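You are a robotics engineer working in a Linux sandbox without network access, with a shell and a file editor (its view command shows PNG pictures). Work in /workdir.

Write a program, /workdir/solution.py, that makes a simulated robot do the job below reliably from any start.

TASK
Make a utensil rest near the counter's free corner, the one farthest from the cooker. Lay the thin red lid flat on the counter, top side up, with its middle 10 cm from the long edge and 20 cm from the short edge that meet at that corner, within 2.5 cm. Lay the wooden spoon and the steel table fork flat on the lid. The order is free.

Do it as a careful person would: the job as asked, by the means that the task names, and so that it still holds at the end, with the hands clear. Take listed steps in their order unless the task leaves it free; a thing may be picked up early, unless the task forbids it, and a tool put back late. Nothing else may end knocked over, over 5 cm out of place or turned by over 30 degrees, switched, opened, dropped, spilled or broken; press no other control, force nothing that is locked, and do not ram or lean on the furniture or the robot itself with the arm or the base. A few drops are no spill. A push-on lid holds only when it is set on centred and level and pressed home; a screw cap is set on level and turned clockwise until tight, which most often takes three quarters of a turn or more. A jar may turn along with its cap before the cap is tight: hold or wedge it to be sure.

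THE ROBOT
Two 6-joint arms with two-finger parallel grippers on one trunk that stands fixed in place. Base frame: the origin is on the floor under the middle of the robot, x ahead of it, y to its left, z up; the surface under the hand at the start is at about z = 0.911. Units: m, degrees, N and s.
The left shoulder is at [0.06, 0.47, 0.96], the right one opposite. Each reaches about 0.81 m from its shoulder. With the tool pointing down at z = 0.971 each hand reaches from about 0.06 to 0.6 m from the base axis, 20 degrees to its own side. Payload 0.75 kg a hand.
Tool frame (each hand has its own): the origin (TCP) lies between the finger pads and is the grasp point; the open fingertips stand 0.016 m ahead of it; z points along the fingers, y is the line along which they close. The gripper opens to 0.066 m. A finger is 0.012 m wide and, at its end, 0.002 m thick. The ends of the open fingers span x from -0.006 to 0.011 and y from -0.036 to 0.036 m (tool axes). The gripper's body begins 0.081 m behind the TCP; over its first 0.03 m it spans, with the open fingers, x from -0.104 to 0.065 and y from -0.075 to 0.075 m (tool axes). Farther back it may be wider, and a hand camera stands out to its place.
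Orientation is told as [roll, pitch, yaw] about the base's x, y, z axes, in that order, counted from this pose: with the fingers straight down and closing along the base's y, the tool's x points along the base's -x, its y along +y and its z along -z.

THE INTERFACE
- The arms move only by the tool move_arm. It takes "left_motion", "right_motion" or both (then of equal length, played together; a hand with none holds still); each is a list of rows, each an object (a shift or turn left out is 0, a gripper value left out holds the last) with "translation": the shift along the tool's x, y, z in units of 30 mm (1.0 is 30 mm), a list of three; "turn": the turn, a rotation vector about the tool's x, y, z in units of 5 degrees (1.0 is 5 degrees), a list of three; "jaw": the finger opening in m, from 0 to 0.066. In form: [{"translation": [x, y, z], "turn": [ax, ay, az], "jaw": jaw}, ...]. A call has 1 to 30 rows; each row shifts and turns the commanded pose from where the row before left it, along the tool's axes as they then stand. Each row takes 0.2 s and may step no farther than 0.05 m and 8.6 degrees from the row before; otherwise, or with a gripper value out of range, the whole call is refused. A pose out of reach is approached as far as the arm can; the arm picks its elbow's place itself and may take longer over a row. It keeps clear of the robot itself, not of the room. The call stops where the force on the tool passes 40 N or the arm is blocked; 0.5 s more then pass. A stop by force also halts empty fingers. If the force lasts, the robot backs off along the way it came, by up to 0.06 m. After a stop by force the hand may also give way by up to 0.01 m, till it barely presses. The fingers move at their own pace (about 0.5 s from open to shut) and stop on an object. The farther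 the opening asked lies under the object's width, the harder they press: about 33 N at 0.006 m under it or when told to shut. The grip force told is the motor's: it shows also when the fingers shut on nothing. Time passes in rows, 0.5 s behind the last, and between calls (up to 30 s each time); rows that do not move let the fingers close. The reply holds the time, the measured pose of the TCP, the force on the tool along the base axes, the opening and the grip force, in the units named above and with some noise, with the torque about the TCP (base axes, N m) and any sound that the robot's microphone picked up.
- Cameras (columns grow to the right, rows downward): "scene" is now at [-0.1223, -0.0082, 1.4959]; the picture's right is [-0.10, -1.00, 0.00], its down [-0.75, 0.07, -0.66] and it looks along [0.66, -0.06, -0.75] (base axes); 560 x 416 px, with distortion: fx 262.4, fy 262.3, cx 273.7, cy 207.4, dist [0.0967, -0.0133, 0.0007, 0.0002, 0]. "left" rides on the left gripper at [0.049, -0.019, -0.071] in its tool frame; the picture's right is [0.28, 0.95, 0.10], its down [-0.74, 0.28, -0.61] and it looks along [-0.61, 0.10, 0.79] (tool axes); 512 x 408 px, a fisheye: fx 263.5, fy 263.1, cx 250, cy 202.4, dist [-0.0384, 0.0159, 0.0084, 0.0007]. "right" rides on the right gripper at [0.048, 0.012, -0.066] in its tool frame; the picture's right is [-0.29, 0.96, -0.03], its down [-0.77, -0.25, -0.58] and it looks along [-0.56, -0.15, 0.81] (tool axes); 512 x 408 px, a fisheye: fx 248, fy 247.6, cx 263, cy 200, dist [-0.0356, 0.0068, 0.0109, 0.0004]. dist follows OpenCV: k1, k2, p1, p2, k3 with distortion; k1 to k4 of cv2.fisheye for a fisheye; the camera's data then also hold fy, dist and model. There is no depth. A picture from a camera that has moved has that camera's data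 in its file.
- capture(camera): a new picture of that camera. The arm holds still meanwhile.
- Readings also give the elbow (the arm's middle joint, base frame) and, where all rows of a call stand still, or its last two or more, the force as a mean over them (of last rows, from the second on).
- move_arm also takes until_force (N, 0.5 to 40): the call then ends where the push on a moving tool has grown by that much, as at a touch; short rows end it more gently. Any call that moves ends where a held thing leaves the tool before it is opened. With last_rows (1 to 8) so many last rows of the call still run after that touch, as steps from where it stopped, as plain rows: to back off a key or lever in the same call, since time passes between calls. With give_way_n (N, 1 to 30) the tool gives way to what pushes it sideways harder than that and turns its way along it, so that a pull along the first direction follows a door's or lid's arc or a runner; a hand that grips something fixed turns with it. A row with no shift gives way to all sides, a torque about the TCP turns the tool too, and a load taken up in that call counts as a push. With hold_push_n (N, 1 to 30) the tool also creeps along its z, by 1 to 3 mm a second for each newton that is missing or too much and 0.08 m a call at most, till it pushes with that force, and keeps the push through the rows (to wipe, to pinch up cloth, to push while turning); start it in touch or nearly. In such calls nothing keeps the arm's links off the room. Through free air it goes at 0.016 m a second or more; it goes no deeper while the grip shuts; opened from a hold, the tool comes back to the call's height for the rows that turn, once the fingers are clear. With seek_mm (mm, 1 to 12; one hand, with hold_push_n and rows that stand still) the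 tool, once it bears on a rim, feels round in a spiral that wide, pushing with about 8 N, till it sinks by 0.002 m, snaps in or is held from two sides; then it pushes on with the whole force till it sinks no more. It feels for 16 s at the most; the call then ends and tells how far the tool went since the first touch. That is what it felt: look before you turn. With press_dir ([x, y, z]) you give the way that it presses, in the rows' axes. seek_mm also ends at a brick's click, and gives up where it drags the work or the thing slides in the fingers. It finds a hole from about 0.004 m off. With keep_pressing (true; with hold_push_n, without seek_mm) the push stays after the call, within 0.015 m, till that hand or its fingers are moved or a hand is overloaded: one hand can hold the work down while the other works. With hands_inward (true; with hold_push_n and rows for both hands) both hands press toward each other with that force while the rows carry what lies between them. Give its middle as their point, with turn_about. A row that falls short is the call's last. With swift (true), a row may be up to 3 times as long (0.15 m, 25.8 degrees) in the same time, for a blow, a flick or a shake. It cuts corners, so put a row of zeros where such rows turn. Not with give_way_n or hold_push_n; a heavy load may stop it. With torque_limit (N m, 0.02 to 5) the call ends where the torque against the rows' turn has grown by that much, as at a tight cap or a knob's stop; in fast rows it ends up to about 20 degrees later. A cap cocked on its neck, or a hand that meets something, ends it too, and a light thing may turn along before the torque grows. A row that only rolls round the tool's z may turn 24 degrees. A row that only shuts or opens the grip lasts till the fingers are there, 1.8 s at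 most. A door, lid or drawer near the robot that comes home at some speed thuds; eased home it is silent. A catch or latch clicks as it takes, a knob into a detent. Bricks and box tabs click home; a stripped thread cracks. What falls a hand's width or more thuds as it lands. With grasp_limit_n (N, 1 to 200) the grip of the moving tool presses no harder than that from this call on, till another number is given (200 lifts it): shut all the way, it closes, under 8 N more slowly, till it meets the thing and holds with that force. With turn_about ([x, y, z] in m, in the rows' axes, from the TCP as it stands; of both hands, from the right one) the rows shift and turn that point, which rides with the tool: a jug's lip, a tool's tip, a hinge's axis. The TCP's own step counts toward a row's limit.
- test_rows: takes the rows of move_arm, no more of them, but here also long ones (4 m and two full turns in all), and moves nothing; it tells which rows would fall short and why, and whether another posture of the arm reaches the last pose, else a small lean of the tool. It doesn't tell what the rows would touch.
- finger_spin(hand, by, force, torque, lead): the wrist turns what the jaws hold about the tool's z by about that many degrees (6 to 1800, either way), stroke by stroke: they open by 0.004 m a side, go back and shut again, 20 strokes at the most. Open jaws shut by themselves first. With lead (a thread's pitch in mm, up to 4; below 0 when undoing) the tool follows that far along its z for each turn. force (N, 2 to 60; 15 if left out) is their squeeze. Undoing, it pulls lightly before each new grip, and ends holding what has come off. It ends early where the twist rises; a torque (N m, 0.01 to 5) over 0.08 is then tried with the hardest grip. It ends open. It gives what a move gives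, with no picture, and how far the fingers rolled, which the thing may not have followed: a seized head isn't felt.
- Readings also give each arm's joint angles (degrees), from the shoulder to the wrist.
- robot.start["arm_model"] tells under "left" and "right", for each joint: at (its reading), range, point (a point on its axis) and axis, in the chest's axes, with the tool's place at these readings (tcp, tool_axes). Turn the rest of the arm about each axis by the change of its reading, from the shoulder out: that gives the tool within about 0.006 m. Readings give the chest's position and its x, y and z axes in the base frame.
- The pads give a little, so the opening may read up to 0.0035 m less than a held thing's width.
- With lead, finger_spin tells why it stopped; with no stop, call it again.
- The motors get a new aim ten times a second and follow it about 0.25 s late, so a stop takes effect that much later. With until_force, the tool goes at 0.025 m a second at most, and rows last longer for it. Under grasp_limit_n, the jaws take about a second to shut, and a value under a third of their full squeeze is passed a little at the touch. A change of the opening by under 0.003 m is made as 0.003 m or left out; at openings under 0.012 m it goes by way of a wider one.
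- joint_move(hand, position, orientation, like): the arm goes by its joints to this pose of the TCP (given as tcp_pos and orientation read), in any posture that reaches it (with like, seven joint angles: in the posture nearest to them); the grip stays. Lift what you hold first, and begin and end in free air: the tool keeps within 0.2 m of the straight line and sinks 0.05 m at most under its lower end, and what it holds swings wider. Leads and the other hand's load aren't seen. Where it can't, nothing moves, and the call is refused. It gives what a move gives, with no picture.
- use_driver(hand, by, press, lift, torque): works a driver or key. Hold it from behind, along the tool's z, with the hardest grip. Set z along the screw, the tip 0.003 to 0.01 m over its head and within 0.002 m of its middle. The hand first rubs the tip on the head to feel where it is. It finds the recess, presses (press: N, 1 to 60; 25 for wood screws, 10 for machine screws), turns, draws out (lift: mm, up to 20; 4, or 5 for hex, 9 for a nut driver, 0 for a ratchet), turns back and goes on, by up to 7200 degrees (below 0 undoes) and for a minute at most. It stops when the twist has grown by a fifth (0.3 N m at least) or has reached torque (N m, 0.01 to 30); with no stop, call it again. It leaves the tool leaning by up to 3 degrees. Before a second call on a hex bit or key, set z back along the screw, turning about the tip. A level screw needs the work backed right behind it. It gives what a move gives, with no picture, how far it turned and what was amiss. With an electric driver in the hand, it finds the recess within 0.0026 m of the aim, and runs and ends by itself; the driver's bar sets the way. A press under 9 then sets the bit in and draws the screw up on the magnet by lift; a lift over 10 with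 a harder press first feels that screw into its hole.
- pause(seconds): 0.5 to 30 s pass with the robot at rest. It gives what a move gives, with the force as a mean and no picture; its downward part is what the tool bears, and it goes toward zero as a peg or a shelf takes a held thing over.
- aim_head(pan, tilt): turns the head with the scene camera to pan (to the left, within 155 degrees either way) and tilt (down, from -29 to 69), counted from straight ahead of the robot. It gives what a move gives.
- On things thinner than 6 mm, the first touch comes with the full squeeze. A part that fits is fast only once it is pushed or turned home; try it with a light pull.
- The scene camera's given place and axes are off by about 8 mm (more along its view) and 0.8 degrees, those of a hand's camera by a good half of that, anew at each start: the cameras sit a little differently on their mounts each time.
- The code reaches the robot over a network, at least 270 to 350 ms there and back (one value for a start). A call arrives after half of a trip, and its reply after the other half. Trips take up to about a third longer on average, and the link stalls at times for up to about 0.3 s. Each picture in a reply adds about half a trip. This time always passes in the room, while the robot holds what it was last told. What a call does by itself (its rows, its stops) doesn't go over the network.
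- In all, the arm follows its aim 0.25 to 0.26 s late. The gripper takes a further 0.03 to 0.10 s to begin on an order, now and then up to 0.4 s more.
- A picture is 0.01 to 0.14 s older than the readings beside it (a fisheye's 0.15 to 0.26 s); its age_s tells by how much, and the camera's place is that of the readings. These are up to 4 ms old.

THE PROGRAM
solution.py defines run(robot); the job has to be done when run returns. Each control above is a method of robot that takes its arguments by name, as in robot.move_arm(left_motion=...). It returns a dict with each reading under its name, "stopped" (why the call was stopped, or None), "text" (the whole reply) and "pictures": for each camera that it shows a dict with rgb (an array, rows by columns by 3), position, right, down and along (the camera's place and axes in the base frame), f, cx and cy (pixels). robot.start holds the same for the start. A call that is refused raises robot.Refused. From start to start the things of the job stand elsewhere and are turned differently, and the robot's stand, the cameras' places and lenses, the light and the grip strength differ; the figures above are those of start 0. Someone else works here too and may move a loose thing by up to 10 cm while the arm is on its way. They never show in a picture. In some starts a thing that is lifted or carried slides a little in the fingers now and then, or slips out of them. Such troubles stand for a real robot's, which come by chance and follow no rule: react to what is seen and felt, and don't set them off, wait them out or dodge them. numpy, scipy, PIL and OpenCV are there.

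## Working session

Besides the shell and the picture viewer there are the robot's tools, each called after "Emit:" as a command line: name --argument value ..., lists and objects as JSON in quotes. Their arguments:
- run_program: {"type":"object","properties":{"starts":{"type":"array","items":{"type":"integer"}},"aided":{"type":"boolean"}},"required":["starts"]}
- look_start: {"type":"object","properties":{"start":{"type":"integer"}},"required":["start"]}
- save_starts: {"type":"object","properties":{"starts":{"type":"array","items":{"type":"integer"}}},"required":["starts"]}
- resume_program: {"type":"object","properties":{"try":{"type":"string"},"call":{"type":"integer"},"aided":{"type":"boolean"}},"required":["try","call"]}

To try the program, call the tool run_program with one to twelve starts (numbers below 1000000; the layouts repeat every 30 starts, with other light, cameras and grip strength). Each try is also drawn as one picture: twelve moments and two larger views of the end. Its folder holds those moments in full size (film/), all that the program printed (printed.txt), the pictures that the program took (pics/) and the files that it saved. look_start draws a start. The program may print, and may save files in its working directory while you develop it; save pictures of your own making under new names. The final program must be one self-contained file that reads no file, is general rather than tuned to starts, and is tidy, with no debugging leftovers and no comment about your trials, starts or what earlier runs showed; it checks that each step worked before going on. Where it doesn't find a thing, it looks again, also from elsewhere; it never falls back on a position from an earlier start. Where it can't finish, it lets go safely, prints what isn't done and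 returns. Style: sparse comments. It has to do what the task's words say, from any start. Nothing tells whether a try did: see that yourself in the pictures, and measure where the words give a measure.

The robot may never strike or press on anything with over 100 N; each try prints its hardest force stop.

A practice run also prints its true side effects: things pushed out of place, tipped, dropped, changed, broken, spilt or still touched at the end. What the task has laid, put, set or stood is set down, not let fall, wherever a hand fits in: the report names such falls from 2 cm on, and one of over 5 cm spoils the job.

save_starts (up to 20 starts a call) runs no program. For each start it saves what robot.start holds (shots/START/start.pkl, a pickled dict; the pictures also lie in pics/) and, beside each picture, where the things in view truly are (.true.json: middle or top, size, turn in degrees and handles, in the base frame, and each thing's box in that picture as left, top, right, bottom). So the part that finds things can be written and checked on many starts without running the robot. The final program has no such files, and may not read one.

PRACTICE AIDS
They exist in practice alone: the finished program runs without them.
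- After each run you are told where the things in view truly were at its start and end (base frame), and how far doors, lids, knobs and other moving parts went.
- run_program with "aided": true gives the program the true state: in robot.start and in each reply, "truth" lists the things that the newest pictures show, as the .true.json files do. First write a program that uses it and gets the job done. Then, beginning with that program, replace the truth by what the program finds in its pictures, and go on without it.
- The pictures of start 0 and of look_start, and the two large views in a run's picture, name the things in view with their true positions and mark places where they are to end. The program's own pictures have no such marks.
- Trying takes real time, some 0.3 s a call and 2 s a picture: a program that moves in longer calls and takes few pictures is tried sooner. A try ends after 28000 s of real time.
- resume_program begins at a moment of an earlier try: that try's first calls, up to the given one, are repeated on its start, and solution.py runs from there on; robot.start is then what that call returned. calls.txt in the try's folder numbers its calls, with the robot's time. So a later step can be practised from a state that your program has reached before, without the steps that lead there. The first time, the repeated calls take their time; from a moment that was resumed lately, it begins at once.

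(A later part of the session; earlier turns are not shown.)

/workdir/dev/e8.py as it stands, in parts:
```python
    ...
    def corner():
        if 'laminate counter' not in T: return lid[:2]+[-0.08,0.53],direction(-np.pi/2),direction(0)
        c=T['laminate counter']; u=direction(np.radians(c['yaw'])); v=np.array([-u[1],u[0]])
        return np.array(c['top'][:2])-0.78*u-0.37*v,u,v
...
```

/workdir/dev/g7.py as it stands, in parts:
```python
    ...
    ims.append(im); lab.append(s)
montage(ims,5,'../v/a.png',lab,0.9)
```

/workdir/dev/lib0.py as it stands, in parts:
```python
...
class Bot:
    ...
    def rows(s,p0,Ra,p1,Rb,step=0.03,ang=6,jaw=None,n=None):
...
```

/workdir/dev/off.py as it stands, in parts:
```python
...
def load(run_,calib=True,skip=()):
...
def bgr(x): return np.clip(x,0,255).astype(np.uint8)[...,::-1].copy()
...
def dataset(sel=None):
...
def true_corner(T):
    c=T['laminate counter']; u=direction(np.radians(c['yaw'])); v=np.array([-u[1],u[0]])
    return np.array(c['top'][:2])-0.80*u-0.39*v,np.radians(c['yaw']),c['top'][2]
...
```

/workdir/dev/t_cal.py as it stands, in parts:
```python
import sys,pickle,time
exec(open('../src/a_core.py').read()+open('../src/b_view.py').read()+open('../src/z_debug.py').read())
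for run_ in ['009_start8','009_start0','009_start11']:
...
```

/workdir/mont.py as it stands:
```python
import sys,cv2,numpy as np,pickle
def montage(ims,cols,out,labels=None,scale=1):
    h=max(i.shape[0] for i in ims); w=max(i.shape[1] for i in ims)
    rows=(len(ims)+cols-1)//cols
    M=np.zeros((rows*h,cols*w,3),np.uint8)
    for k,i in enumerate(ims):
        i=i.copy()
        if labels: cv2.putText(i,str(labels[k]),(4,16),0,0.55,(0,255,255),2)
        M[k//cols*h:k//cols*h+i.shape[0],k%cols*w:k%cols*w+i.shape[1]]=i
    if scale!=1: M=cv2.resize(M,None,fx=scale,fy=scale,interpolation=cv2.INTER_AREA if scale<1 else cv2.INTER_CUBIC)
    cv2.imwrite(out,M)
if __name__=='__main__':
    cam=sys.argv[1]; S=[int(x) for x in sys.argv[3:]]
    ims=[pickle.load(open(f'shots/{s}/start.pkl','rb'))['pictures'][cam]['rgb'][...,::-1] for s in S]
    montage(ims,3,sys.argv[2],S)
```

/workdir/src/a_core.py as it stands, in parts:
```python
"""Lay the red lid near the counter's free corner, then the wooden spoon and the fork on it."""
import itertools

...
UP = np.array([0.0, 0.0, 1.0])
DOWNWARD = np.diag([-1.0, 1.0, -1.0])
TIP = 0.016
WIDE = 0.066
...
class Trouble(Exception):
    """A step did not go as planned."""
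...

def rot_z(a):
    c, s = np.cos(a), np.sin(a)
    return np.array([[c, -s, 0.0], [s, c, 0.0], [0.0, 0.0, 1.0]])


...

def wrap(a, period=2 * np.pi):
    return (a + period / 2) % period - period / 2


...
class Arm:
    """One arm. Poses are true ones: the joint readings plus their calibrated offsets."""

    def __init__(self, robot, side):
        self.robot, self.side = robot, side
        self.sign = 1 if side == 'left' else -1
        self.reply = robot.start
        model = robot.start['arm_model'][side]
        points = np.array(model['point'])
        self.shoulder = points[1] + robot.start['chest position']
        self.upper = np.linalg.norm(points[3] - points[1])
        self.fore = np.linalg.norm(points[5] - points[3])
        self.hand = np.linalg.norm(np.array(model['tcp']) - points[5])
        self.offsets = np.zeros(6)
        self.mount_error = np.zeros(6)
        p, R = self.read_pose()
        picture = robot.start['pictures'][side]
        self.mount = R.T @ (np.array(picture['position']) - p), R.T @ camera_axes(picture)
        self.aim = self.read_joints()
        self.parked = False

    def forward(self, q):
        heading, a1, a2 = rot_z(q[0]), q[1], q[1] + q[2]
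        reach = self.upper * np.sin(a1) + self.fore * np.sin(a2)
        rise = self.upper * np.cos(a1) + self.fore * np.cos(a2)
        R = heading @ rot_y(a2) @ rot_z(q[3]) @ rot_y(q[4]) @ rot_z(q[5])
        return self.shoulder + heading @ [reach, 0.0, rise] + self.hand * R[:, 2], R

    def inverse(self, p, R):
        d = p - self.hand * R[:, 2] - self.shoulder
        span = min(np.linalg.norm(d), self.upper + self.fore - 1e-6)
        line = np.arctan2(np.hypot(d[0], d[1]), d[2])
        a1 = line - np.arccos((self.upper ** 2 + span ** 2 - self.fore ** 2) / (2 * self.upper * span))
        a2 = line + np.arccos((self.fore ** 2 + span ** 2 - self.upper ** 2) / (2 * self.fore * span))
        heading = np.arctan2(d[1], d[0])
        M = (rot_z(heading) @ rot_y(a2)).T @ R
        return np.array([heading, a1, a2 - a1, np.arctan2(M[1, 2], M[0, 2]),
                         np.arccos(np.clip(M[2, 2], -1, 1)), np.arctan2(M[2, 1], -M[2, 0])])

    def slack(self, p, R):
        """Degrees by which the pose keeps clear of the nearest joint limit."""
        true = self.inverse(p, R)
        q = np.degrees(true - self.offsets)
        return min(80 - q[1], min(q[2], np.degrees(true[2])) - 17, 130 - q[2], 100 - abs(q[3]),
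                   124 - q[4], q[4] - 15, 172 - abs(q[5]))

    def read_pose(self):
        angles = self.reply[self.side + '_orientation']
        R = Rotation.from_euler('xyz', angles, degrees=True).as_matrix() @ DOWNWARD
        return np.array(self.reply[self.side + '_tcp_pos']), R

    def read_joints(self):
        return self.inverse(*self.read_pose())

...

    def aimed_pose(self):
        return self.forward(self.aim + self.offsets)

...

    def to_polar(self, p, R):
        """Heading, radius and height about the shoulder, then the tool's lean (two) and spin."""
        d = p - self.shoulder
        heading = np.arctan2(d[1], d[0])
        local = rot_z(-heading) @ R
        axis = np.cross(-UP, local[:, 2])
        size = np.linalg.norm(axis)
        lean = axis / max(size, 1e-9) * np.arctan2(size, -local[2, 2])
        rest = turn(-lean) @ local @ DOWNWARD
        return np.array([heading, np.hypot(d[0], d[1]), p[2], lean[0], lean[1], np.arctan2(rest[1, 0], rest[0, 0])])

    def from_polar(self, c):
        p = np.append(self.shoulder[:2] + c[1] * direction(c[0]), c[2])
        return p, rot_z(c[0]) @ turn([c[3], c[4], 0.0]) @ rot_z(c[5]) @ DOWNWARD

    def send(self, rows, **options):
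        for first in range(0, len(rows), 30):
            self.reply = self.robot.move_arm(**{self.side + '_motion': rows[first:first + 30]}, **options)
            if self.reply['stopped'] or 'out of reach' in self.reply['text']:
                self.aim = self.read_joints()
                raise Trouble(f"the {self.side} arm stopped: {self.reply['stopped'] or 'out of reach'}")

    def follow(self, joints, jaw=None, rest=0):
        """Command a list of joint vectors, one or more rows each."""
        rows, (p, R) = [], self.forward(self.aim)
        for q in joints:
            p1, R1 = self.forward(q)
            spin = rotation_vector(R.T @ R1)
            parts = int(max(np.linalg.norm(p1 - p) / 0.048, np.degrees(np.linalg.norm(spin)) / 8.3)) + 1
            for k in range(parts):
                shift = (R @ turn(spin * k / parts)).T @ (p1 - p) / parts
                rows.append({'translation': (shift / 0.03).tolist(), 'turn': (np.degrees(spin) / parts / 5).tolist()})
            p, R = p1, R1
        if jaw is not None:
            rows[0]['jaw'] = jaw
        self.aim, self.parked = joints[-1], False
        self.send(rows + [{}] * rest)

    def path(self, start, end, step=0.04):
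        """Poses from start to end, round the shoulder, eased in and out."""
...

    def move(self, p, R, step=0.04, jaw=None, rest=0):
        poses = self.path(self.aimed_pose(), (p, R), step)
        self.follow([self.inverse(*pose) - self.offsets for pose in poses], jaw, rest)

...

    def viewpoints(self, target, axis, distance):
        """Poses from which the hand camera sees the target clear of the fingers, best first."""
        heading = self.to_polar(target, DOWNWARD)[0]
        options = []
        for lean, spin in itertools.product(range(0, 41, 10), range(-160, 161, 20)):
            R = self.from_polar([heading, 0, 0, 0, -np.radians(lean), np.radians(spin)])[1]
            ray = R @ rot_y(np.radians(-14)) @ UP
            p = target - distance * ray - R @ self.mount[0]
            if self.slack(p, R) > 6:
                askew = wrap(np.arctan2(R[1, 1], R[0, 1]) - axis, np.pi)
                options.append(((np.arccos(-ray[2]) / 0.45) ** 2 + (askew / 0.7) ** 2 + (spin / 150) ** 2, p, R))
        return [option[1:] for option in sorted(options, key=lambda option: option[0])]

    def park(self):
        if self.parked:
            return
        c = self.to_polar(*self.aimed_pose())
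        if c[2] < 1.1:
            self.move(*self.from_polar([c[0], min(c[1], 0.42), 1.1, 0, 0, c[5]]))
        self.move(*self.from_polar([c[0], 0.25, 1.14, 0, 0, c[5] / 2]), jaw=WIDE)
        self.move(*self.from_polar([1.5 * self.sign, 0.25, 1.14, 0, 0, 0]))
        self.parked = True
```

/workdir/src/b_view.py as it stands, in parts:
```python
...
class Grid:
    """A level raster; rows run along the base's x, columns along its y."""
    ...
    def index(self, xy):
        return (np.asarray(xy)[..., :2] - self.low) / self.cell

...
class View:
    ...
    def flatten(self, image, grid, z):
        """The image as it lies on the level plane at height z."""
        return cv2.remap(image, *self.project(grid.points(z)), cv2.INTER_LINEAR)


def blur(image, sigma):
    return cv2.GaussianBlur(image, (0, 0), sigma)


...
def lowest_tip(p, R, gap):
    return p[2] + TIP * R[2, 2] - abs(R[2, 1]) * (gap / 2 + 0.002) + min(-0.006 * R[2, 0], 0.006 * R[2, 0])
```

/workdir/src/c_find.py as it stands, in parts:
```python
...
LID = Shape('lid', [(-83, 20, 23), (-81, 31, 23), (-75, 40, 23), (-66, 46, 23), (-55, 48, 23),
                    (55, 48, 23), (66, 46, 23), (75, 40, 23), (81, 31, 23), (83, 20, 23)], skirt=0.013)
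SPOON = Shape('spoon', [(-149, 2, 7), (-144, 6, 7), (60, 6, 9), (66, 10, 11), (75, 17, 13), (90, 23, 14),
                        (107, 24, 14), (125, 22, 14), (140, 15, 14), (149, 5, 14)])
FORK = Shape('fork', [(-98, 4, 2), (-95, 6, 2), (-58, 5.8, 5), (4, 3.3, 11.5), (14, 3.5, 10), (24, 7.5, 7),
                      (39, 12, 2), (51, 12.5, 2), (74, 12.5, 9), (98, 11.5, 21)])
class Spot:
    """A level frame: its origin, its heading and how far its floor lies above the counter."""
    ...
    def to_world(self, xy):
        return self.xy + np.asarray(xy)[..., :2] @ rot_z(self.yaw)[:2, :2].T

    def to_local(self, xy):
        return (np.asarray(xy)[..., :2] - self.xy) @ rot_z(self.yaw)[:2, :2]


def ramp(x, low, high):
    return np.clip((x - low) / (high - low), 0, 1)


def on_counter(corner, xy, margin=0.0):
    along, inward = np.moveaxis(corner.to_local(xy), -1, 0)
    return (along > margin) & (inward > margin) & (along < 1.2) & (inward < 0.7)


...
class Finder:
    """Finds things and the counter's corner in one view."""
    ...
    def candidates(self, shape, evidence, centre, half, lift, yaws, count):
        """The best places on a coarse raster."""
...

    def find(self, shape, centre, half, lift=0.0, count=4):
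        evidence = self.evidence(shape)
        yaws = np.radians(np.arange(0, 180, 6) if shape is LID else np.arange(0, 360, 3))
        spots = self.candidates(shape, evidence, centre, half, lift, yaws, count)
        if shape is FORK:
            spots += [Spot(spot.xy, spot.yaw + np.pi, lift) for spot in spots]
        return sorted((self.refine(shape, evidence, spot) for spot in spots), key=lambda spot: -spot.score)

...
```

```bash
cd /workdir; cp src/a_core.py dev/a_core_old.py; python3 - <<'E'
s=open('src/a_core.py').read()
a=s.index("def rot_z"); b=s.index("def wrap")
s=s[:a]+'''def rotation(axis, angle):
    i, j = (axis + 1) % 3, (axis + 2) % 3
    R = np.zeros(np.shape(angle) + (3, 3))
    R[..., axis, axis] = 1
    R[..., i, i] = R[..., j, j] = np.cos(angle)
    R[..., j, i], R[..., i, j] = np.sin(angle), -np.sin(angle)
    return R


rot_x, rot_y, rot_z = (functools.partial(rotation, axis) for axis in range(3))


'''+s[b:]
s=s.replace("import itertools","import functools\nimport itertools")
s=s.replace('''their calibrated offsets."""
''','''their calibrated offsets."""
    FRICTION = np.radians([0.0, 0.75, 0.25, 0.0, 0.15, 0.0])
''')
s=s.replace('''        self.aim = self.read_joints()
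        self.parked = False
''','''        self.aim = self.wanted = self.read_joints()
        self.lead = self.trim = np.zeros(6)
        self.parked = False
''')
a=s.index("    def inverse"); b=s.index("    def read_pose")
s=s[:a]+'''    def inverse(self, p, R):
        x, y, z = np.moveaxis(p - self.hand * R[..., 2] - self.shoulder, -1, 0)
        span = np.clip(np.sqrt(x * x + y * y + z * z), 0.1, self.upper + self.fore - 1e-6)
        line = np.arctan2(np.hypot(x, y), z)
        a1 = line - np.arccos((self.upper ** 2 + span ** 2 - self.fore ** 2) / (2 * self.upper * span))
        a2 = line + np.arccos((self.fore ** 2 + span ** 2 - self.upper ** 2) / (2 * self.fore * span))
        heading = np.arctan2(y, x)
        M = rot_y(-a2) @ rot_z(-heading) @ R
        return np.stack([heading, a1, a2 - a1, np.arctan2(M[..., 1, 2], M[..., 0, 2]),
                         np.arccos(np.clip(M[..., 2, 2], -1, 1)), np.arctan2(M[..., 2, 1], -M[..., 2, 0])], -1)

    def slack(self, p, R):
        """Degrees by which a pose keeps clear of the nearest joint limit."""
        true = self.inverse(p, R)
        q = np.degrees(true - self.offsets).T
        return np.min([80 - q[1], q[2] - 17, np.degrees(true.T[2]) - 17, 130 - q[2], 100 - abs(q[3]),
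                       124 - q[4], q[4] - 15, 172 - abs(q[5])], axis=0)

'''+s[b:]
a=s.index("    def aimed_pose"); b=s.index("    def to_polar")
s=s[:a]+'''    def wanted_pose(self):
        return self.forward(self.wanted + self.offsets)

    def gap(self):
        return self.reply[self.side + '_finger_gap']

    def holding(self):
        return 0.002 < self.gap() < 0.02 and self.reply[self.side + '_gripper_force'] > 5

'''+s[b:]
a=s.index("    def send"); b=s.index("    def follow")
s=s[:a]+'''    def send(self, rows, **options):
        for first in range(0, len(rows), 30):
            self.reply = self.robot.move_arm(**{self.side + '_motion': rows[first:first + 30]}, **options)
            if self.reply['stopped'] or 'out of reach' in self.reply['text']:
                self.aim = self.wanted = self.read_joints()
                self.trim = np.zeros(6)
                raise Trouble(f"the {self.side} arm stopped: {self.reply['stopped'] or 'out of reach'}")

'''+s[b:]
a=s.index("    def move("); b=s.index("    def viewpoints")
s=s[:a]+'''    def command(self):
        """The aim that brings the joints to where they are wanted, against friction and sag."""
        aim = self.wanted + self.lead + self.trim
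        aim[1] -= np.radians(0.1 + 1.2 * np.sin(aim[1]))
        overreach = max(np.radians(16) - aim[2], 0)
        return aim + overreach * np.array([0, -0.5, 1, 0, -0.5, 0])

    def trace(self, poses, jaw=None, rest=0):
        aims = []
        for pose in poses:
            step = self.inverse(*pose) - self.offsets - self.wanted
            self.wanted = self.wanted + step
            self.lead = np.clip(self.lead + 4 * step, -self.FRICTION, self.FRICTION)
            self.trim = self.trim * np.exp(-abs(step) / 0.15)
            aims.append(self.command())
        self.follow(aims, jaw, rest)

    def move(self, p, R, step=0.04, jaw=None, rest=0):
        self.trace(self.path(self.wanted_pose(), (p, R), step), jaw, rest)

    def settle(self, within=0.0015, tries=3):
        """Make up for the joints' lag until the tool is where it is wanted."""
        for _ in range(tries):
            if np.linalg.norm(self.pose()[0] - self.wanted_pose()[0]) < within:
                break
            self.trim = np.clip(self.trim + self.wanted - self.read_joints(), -0.03, 0.03)
            self.follow([(self.aim + self.command()) / 2, self.command()])

    def grip(self, jaw, rows=4):
        self.send([{'jaw': jaw}] + [{}] * (rows - 1))

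    def press(self, rows, force=4):
        """Play rows while the tool creeps down till it bears lightly on what is under it."""
        p, R = self.forward(self.aim)
        self.send(rows, hold_push_n=force, press_dir=(R.T @ -UP).tolist())
        p[2] = self.read_pose()[0][2] - 0.008
        self.aim, self.wanted = self.inverse(p, R), self.read_joints()

'''+s[b:]
a=s.index("    def park")
s=s[:a]+'''    def park(self):
        if not self.parked:
            heading, radius, z, _, _, spin = self.to_polar(*self.wanted_pose())
            self.move(*self.from_polar([heading, min(radius, 0.4), max(z, 1.12), 0, 0, spin]), jaw=WIDE)
            self.move(*self.from_polar([1.6 * self.sign, 0.38, 1.14, 0, 0, 0]))
            self.parked = True
'''
open('src/a_core.py','w').write(s)
E
grep -n "stopped\|out of reach" -r runs/00[4-9]*/printed.txt runs/01[01]*/printed.txt | head -5; python3 - <<'E'
import pickle,glob
seen=set()
for f in sorted(glob.glob('/workdir/runs/0[01][0-9]_*/log.pkl'))[:14]:
    L=pickle.load(open(f,'rb'))
    for n,k,r in L:
        if r.get('stopped') or 'reach' in r.get('text',''):
            t=(r.get('stopped'),[l for l in r['text'].split('\n') if 'reach' in l or 'stop' in l.lower()][:2])
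            if str(t)[:60] not in seen: seen.add(str(t)[:60]); print(f[-22:],t)
L=pickle.load(open('/workdir/runs/011_start24/log.pkl','rb'))
for n,k,r in L:
    if 'hold_push_n' in k: print(r['text'][:900]); break
print([(r['left_finger_gap'],r['left_gripper_force']) for n,k,r in L if n=='move_arm' and r['left_finger_gap']<0.06])
E
cat dev/e5.py | head -40
```

```text
runs/004_start0/printed.txt:25:dict_keys(['stopped', 'text', 'clock', 'left_tcp_pos', 'left_orientation', 'left_force', 'left_torque', 'left_finger_gap', 'left_gripper_force', 'left_joint angles', 'left_elbow', 'right_tcp_pos', 'right_orientation', 'right_force', 'right_torque', 'right_finger_gap', 'right_gripper_force', 'right_joint angles', 'right_elbow', "right joints allow a turn about the tool's z of", 'chest position', 'chest axes', 'head pan, tilt', 'truth', 'pictures'])
runs/004_start0/printed.txt:42:dict_keys(['stopped', 'text', 'taken', 'truth', 'pictures']) 0.8577263355255127
runs/004_start0/printed.txt:47:{'stopped': None, 'text': 'right hand would fall short: row 1 (row 1: joint 5 at its end (1 is at the shoulder); short by 0.57 m and 0.0 degrees; no clear posture reaches the last pose from here)', 'right hand would fall short': 'row 1 (row 1: joint 5 at its end (1 is at the shoulder); short by 0.57 m and 0.0 degrees; no clear posture reaches the last pose from here)', 'truth': [{'name': 'lid', 'centre': [0.414, -0.203, 0.929], 'size': [0.17, 0.098, 0.017], 'yaw': -86.0, 'tilt': 0, 'foot_top_z': [0.921, 0.938]}, {'name': 'laminate counter', 'top': [0.715, -0.423, 0.911], 'size': [1.56, 0.74], 'yaw': -85.0}, {'name': 'wooden spoon', 'centre': [0.516, -0.101, 0.919], 'size': [0.299, 0.048, 0.016], 'yaw': -74.0, 'tilt': 0, 'foot_top_z': [0.911, 0.927], 'handles': [[0.5, -0.044, 0.917]]}, {'name':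 'fork', 'centre': [0.515, 0.205, 0.922], 'size': [0.199, 0.026, 0.022], 'yaw': 66.0, 'tilt': 0, 'foot_top_z': [0.911, 0.933], 'handles': [[0.504, 0.179, 0.918]]}, {'name': 'pepper mill head', 'centre': [0.594, -0.477, 1.054], 'handles': [[0.594, -0.477, 1.053]], 'moves': 'turns', 'axis': [0.0, 0.0, -1.0], 'pivot': [0.594, -0.477, 1.05], 'now': 0.0, 'shut_open': [0.0, 360.0]}], 'pictures': {}}
runs/005_start0/printed.txt:4:7 touch counter 3 t=13.8 right pos [0.4027, -0.3432, 0.9572] err [0. 0. 0.] rot [0.2 0.4 0. ] F [-5.2, -1.4, -5.0] gap 0.0 25.4 stopped in row 7 (right hand): the force on the tool changed by as much as was asked; the commanded pose now lies on the row's line, as far along as the tool got [] 1.8s
runs/005_start0/printed.txt:5:['right_elbow: [0.138, -0.4409, 1.2542]', "right joints allow a turn about the tool's z of: [250.0, -100.0]", 'chest position: [-0.0001, -0.0, 0.9601]', 'chest axes: [[1.0, 0.0, 0.0], [0.0, 1.0, 0.0], [0.0, 0.0, 1.0]]', 'head pan, tilt: [-5.5, 48.8]', "stopped in row 7 (right hand): the force on the tool changed by as much as was asked; the commanded pose now lies on the row's line, as far along as the tool got"]
uns/004_start0/log.pkl (None, ['right hand out of reach, approached as far as the arm can: row 11 (row 11: joint 5 at its end (1 is at the shoulder); short by 0.008 m and 6.0 degrees)'])
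uns/005_start0/log.pkl ("stopped in row 7 (right hand): the force on the tool changed by as much as was asked; the commanded pose now lies on the row's line, as far along as the tool got", ["stopped in row 7 (right hand): the force on the tool changed by as much as was asked; the commanded pose now lies on the row's line, as far along as the tool got"])
uns/005_start0/log.pkl ("stopped in row 3 (right hand): the force on the tool changed by as much as was asked; the commanded pose now lies on the row's line, as far along as the tool got", ["stopped in row 3 (right hand): the force on the tool changed by as much as was asked; the commanded pose now lies on the row's line, as far along as the tool got"])
uns/005_start0/log.pkl ("stopped in row 4 (right hand): the force on the tool changed by as much as was asked; the commanded pose now lies on the row's line, as far along as the tool got", ["stopped in row 4 (right hand): the force on the tool changed by as much as was asked; the commanded pose now lies on the row's line, as far along as the tool got"])
uns/005_start0/log.pkl ("stopped in row 9 (right hand): the force on the tool changed by as much as was asked; the commanded pose now lies on the row's line, as far along as the tool got", ["stopped in row 9 (right hand): the force on the tool changed by as much as was asked; the commanded pose now lies on the row's line, as far along as the tool got"])
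uns/005_start0/log.pkl ("stopped in row 10 (right hand): the force on the tool changed by as much as was asked; the commanded pose now lies on the row's line, as far along as the tool got", ["stopped in row 10 (right hand): the force on the tool changed by as much as was asked; the commanded pose now lies on the row's line, as far along as the tool got"])
uns/005_start0/log.pkl ("stopped in row 8 (right hand): the force on the tool changed by as much as was asked; the commanded pose now lies on the row's line, as far along as the tool got", ["stopped in row 8 (right hand): the force on the tool changed by as much as was asked; the commanded pose now lies on the row's line, as far along as the tool got"])
uns/009_start0/log.pkl (None, ['left hand out of reach, approached as far as the arm can: row 13 (row 13: the arm is stretched; short by 0.01 m and 2.0 degrees)'])
clock: 52.1
left_tcp_pos: [0.4247, 0.3328, 0.9347]
left_orientation: [-4.7, 0.5, -18.9]
left_force: [6.1, -2.0, 14.6]
left_mean force: [3.76, -1.08, 11.74]
left_torque: [0.06, 0.52, -0.14]
left_finger_gap: 0.0399
left_gripper_force: 0.2
left_joint angles: [18.3, 10.3, 0.0, 101.3, 5.0, 69.0, -2.5]
left_elbow: [0.1671, 0.435, 1.2442]
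right_tcp_pos: [0.1509, -0.7033, 1.1406]
right_orientation: [0.5, -0.1, -68.6]
right_force: [1.7, 0.7, 1.1]
right_mean force: [0.84, 0.79, 0.92]
right_torque: [-0.34, -0.17, 0.02]
right_finger_gap: 0.066
right_gripper_force: 0.0
right_joint angles: [-69.1, -18.7, 0.0, 93.8, 0.5, 104.9, -0.5]
right_elbow: [0.0458, -0.4331, 1.263]
left joints allow a turn about the tool's z of: [170.0, -170.0]
chest position: [-0.0, -0.0, 0.9599]
chest axes: [[1.0, 0.0, 0.0002], [0.0, 1.0, 0.0001], [-0.0002, -0.0001, 1.0]]
head pan, tilt: [15.0, 47.9]
[(0.0399, 0.0), (0.0399, 0.2), (0.0099, 33.2), (0.0096, 32.9), (0.0096, 33.2), (0.0096, 32.8), (0.0096, 32.6), (0.0096, 33.3), (0.0216, 0.1), (0.0216, 0.0), (0.0396, 0.0), (0.0393, 0.1), (0.0, 24.0), (0.0, 23.7), (0.0, 23.8), (0.0, 24.0), (0.0, 24.0), (0.012, 0.1), (0.012, 0.0)]
def touch(b,h,f=4,n=20,tag=''):
    p,R=b.cmd[h]
    r=b.call('move_arm',**{h+'_motion':[{}]*n},hold_push_n=f,press_dir=(R.T@np.array([0,0,-1.])).tolist())
    b.cmd[h]=(np.r_[p[:2],b.pose(h)[0][2]-0.008],R)
    b.show(h,'touch '+tag)
    return b.pose(h)[0]
def main(robot):
    b=Bot(robot); h='right'
    def lid(cam='right'):
        L=truth(b.call('capture',camera=cam))['lid']; print('   LID',L['centre'],L['yaw'],L['tilt'],L['foot_top_z']); c=np.array(L['centre']); y=L['yaw']
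        u=np.array([np.cos(np.radians(y)),np.sin(np.radians(y)),0]); v=np.array([-u[1],u[0],0])
        return y,(lambda a,bb,z: np.array([*(c+a*u+bb*v)[:2],z]))
    b.call('joint_move',hand='left',position=[0.25,0.6,1.2],orientation=[0,0,0])
    y,at=lid()
    for name,a,bb,dy in (('long',0,-0.045,180),('short',-0.078,0,90)):
        R=rpy([0,0,y+dy])
        b.go(h,at(a,bb,1.0),R,jaw=0.05,hold=3)
        b.go(h,at(a,bb,0.975),R)
        touch(b,h,4,20); lid()
        b.call('move_arm',right_motion=[{'jaw':0}]+[{}]*3,hold_push_n=3); b.show(h,'shut'); lid()
        b.go(h,b.cmd[h][0]+[0,0,0.05],step=0.01,tag='lift'); lid()
        b.go(h,b.cmd[h][0]+[0,0,-0.045],step=0.01,tag='down',hold=2)
        b.go(h,b.cmd[h][0],jaw=0.05,hold=2)
        b.go(h,b.cmd[h][0]+[0,0,0.06],tag='up'); y,at=lid()
    R=rpy([0,0,y+180])
    b.go(h,at(0,0,1.0),R,jaw=0.05,hold=3)
    b.go(h,at(0,0,0.975),R,jaw=0.0,hold=3)
    touch(b,h,4,20); lid()
    b.go(h,b.cmd[h][0]+[-0.03,0.12,0],step=0.008,hold_push_n=4,tag='drag'); lid()
    b.go(h,b.cmd[h][0]+[0,0,0.06],tag='up'); y,at=lid()
    R=rpy([0,0,y+90])
    b.go(h,at(0,0,1.0),R,jaw=0.066,hold=3)
    b.go(h,at(0,0,0.975),R)
    touch(b,h,4,20); lid()
    b.go(h,b.cmd[h][0]+[0.03,-0.12,0],step=0.008,hold_push_n=4,tag='drag'); lid()
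    b.go(h,b.cmd[h][0],rpy([0,0,y+130]),ang=3,hold_push_n=6,tag='turn'); lid()
    b.go(h,b.cmd[h][0]+[0,0,0.06],tag='up'); y,at=lid()
```

```bash
cd /workdir; python3 - <<'E'
s=open('src/a_core.py').read()
s=s.replace("self.lead = self.trim = np.zeros(6)","self.lead = np.zeros(6)")
s=s.replace("                self.trim = np.zeros(6)\n","")
s=s.replace(" + self.lead + self.trim"," + self.lead")
s=s.replace("            self.trim = self.trim * np.exp(-abs(step) / 0.15)\n","")
s=s.replace("            self.trim = np.clip(self.trim + self.wanted - self.read_joints(), -0.03, 0.03)\n","            self.aim = self.aim + self.read_joints() - self.wanted\n")
open('src/a_core.py','w').write(s)

s=open('src/c_find.py').read()
s=s.replace('''    def find(self, shape, centre, half, lift=0.0, count=4):
        evidence = self.evidence(shape)
        yaws = np.radians(np.arange(0, 180, 6) if shape is LID else np.arange(0, 360, 3))
        spots = self.candidates(shape, evidence, centre, half, lift, yaws, count)
        if shape is FORK:
''','''    def find(self, shape, centre, half, lift=0.0, yaw=None, count=4):
        """Places near the centre that look like the thing, best first."""
        evidence = self.evidence(shape)
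        if yaw is None:
            yaws = np.radians(np.arange(0, 180, 6) if shape is LID else np.arange(0, 360, 3))
        else:
            yaws = yaw + np.radians(np.arange(-15, 16, 3))
        spots = self.candidates(shape, evidence, centre, half, lift, yaws, count)
        if shape is FORK and yaw is None:
''')
s+='''
    def clutter(self):
        """Pixels that show something other than bare worktop."""
        relative = self.log - self.bare
        detail = np.abs(self.log - blur(self.log, 2)).max(2) > 0.07
        other = detail | (relative.max(2) < -0.7) | (relative[..., 0] - relative[..., 1] > 0.3)
        return ndi.binary_opening(ndi.binary_closing(other, np.ones((5, 5))), np.ones((2, 2))).astype(np.float32)
'''
open('src/c_find.py','w').write(s)
E
cat > src/d_plan.py <<'E'


# ---------------------------------------------------------------- planning

LID_FLOOR = 0.023
LID_TOP = 0.027
FINGERS = np.array([(x, side * y, z) for side in (-1, 1) for x, y, z in
                    [(0, 0.018, TIP), (0, 0.024, -0.01), (-0.012, 0.034, -0.04), (0.012, 0.034, -0.04)]])
BODY = np.array([(x, y, -0.081) for x in (-0.104, -0.06, -0.02, 0.02, 0.065) for y in np.linspace(-0.075, 0.075, 5)]
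                + [(0.05, y, -0.055) for y in (-0.02, 0.02)])
HAND = np.r_[FINGERS, BODY]


class Terrain:
    """Heights above the counter."""
    GRID = Grid([0.1, -1.25], [1.1, 1.25], 0.005)

    def __init__(self, heights=None):
        self.heights = np.zeros(self.GRID.shape, np.float32) if heights is None else heights

    @classmethod
    def footprint(cls, shape, spot, margin):
        mask = np.zeros(cls.GRID.shape, np.uint8)
        outline = spot.to_world(shape.outline * spot.size + margin * shape.normals)
        return cv2.fillPoly(mask, [np.round(cls.GRID.index(outline)[:, ::-1]).astype(np.int32)], 1) > 0

    def plus(self, things):
        heights = self.heights
        for shape, spot in things:
            along = spot.to_local(self.GRID.points(0))[..., 0]
            top = spot.lift + 0.004 + np.interp(along, shape.rows[:, 0], shape.rows[:, 2])
            heights = np.maximum(heights, self.footprint(shape, spot, 0.0) * top)
        return Terrain(heights.astype(np.float32))

    def widened(self, margin):
        size = 2 * round(margin / self.GRID.cell) + 1
        return Terrain(cv2.dilate(self.heights, cv2.getStructuringElement(cv2.MORPH_ELLIPSE, (size, size))))

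    def at(self, points):
        index = np.clip(np.round(self.GRID.index(points)).astype(int), 0, np.array(self.GRID.shape) - 1)
        return self.heights[index[..., 0], index[..., 1]]


class Grasps:
    """The ways to hold a thing: tool poses in its frame, and what each costs."""

    def __init__(self, holds, floor, jaw, rolls):
        self.floor, self.jaw = floor, jaw
        found = []
        for (x, y, yaw, cost), flip, pitch, roll in itertools.product(holds, (0, np.pi), range(-42, 43, 6), rolls):
            R = rot_z(yaw + flip) @ rot_x(np.radians(roll)) @ rot_y(np.radians(pitch)) @ DOWNWARD
            p = np.array([x, y, 0.0]) - 0.008 * R[:, 2]
            p[2] += floor - lowest_tip(p, R, jaw)
            if (p + BODY @ R.T)[:, 2].min() > floor + 0.016:
                found.append((p, R, cost + (pitch / 30) ** 2 + (roll / 10) ** 2, roll == 0))
        self.points, self.turns, self.costs, self.level = (np.array(column) for column in zip(*found))

    def pose(self, spot, counter, which=slice(None)):
        heading = rot_z(spot.yaw)
        return self.points[which] @ heading.T + [*spot.xy, counter + spot.lift], heading @ self.turns[which]


GRASPS = {
    LID: Grasps([(x, y, 0, (x / 0.045) ** 2) for x in (-0.04, -0.02, 0, 0.02, 0.04) for y in (-0.044, 0.044)]
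                + [(x, 0, np.pi / 2, 1.2) for x in (-0.078, 0.078)], LID_FLOOR, 0.05, [0]),
    SPOON: Grasps([(s, 0, 0, ((s - 0.02) / 0.08) ** 2) for s in np.arange(-0.12, 0.05, 0.02)],
                  0.0, 0.032, range(-21, 22, 7)),
    FORK: Grasps([(s, 0, 0, ((s + 0.01) / 0.05) ** 2) for s in np.arange(-0.06, 0.01, 0.015)],
                 0.0, 0.03, range(-21, 22, 7)),
}

Move = collections.namedtuple('Move', 'cost shape arm grasp target')


class Planner:
    """Chooses arm, grasp and stopover for bringing one thing to one of its targets."""
    STOPOVER = 2.5

    def __init__(self, shape, terrain, counter, corner):
        self.shape, self.grasps, self.counter, self.corner = shape, GRASPS[shape], counter, corner
        self.terrain = terrain

    def reach_costs(self, arm, spot):
        """For each grasp: how hard it is for the arm to hold the thing at the spot."""
        p, R = self.grasps.pose(spot, self.counter)
        slack = np.minimum(arm.slack(p, R), arm.slack(p + 0.035 * UP, R))
        costs = np.where(slack > 2, 1.5 * ramp(slack, 16, 2) ** 2, np.inf)
        fit = slack > 2
        hand = p[fit, None] + HAND @ R[fit].transpose(0, 2, 1)
        room = hand[..., 2] - self.counter - self.terrain.at(hand) - np.where(HAND[:, 2] > -0.05, -0.006, 0.02)
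        costs[fit] += 5 * ramp(-room.min(1), 0, 0.015)
        return costs

    def spins(self, arm, spot):
        q = arm.inverse(*self.grasps.pose(spot, self.counter))
        return q[:, 0] - q[:, 5]

    def options(self, arms, spot):
        return {arm: (self.reach_costs(arm, spot), self.spins(arm, spot)) for arm in arms}

    def link(self, first, second, target, final):
        """The cheapest move between two sets of options."""
        best = Move(np.inf, self.shape, None, None, target)
        for arm in (arm for arm in first if arm in second):
            (here, spin), (there, end_spin) = first[arm], second[arm]
            costs = self.grasps.costs + here + there + 0.08 * (end_spin - spin) ** 2
            if final:
                costs = np.where(self.grasps.level, costs, np.inf)
            if costs.min() < best.cost:
                best = Move(costs.min(), self.shape, arm, costs.argmin(), target)
        return best

    def direct(self, arms, spot, targets):
        start = self.options(arms, spot)
        return min((self.link(start, self.options(arms, target), target, True) for target in targets),
                   key=lambda move: move.cost)

    def free_spots(self, taken, size):
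        taken = taken.widened(0.02)
        outline = self.shape.outline * size
        points = np.r_[outline, outline[::4] / 2]
        yaws = np.radians(np.arange(0, 360, 30))
        for along, inward, yaw in itertools.product(np.arange(0.1, 0.9, 0.04), np.arange(0.07, 0.34, 0.035), yaws):
            spot = Spot(self.corner.to_world([along, inward]), self.corner.yaw + yaw, 0.0, size)
            covered = spot.to_world(points)
            if on_counter(self.corner, covered, 0.02).all() and not taken.at(covered).any():
                yield spot

    def indirect(self, arms, spot, all_arms, targets, taken):
        """The first of the two moves that make the cheapest way over a free place on the counter."""
        start = self.options(arms, spot)
        ends = [self.options(all_arms, target) for target in targets]
        able = [[arm for arm in arms if np.isfinite(start[arm][0]).any()],
                [arm for arm in all_arms if any(np.isfinite(end[arm][0]).any() for end in ends)]]
        best = Move(np.inf, self.shape, None, None, None)
        if not all(able):
            return best

        def stretch(stop):
            return max(min(abs(np.linalg.norm(stop.xy - arm.shoulder[:2]) - 0.42) for arm in some) for some in able)

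        for stop in sorted(self.free_spots(taken, spot.size), key=stretch)[:200]:
            middle = self.options(all_arms, stop)
            first = self.link(start, middle, stop, False)
            cost = first.cost + self.STOPOVER + np.linalg.norm(stop.xy - spot.xy)
            if cost < best.cost:
                cost += min(self.link(middle, end, None, True).cost for end in ends)
                if cost < best.cost:
                    best = first._replace(cost=cost)
        return best
E
cat > dev/t8.py <<'E'
from off import *
ims=[];lab=[]
for s,arms,cal,V,T in dataset():
    v=[v for v in V if v.tag=='scene'][-1]; k,y,z=true_corner(T); K=Spot(k,y); F=Finder(v,cal.counter); G=Terrain.GRID
    c=F.clutter(); H=np.zeros(G.shape,np.float32); st=on_counter(K,G.points(0),0.04)
    for z in np.arange(0,0.2,0.01):
        st=st&(v.flatten(c,G,cal.counter+z)>0.3); H[st]=z+0.015
    H=Terrain(H).widened(0.01).heights
    im=bgr(v.flatten(v.rgb,G,cal.counter)); col=cv2.applyColorMap(np.clip(H*2000,0,255).astype(np.uint8),cv2.COLORMAP_JET); im[H>0]=(0.45*im+0.55*col)[H>0]
    i,j=G.index(k).astype(int); im=im[i-8:i+125,max(j-180,0):j+8][::-1,::-1]
    ims.append(cv2.resize(im,None,fx=2,fy=2)); lab.append(s)
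montage(ims,5,'../v/a.png',lab,0.9)
print({k.name:len(g.costs) for k,g in GRASPS.items()})
E
sed -i 's/^import functools/import collections\nimport functools/' src/a_core.py; cd dev; python3 t8.py
```

```text
{'lid': 336, 'spoon': 1584, 'fork': 880}
```

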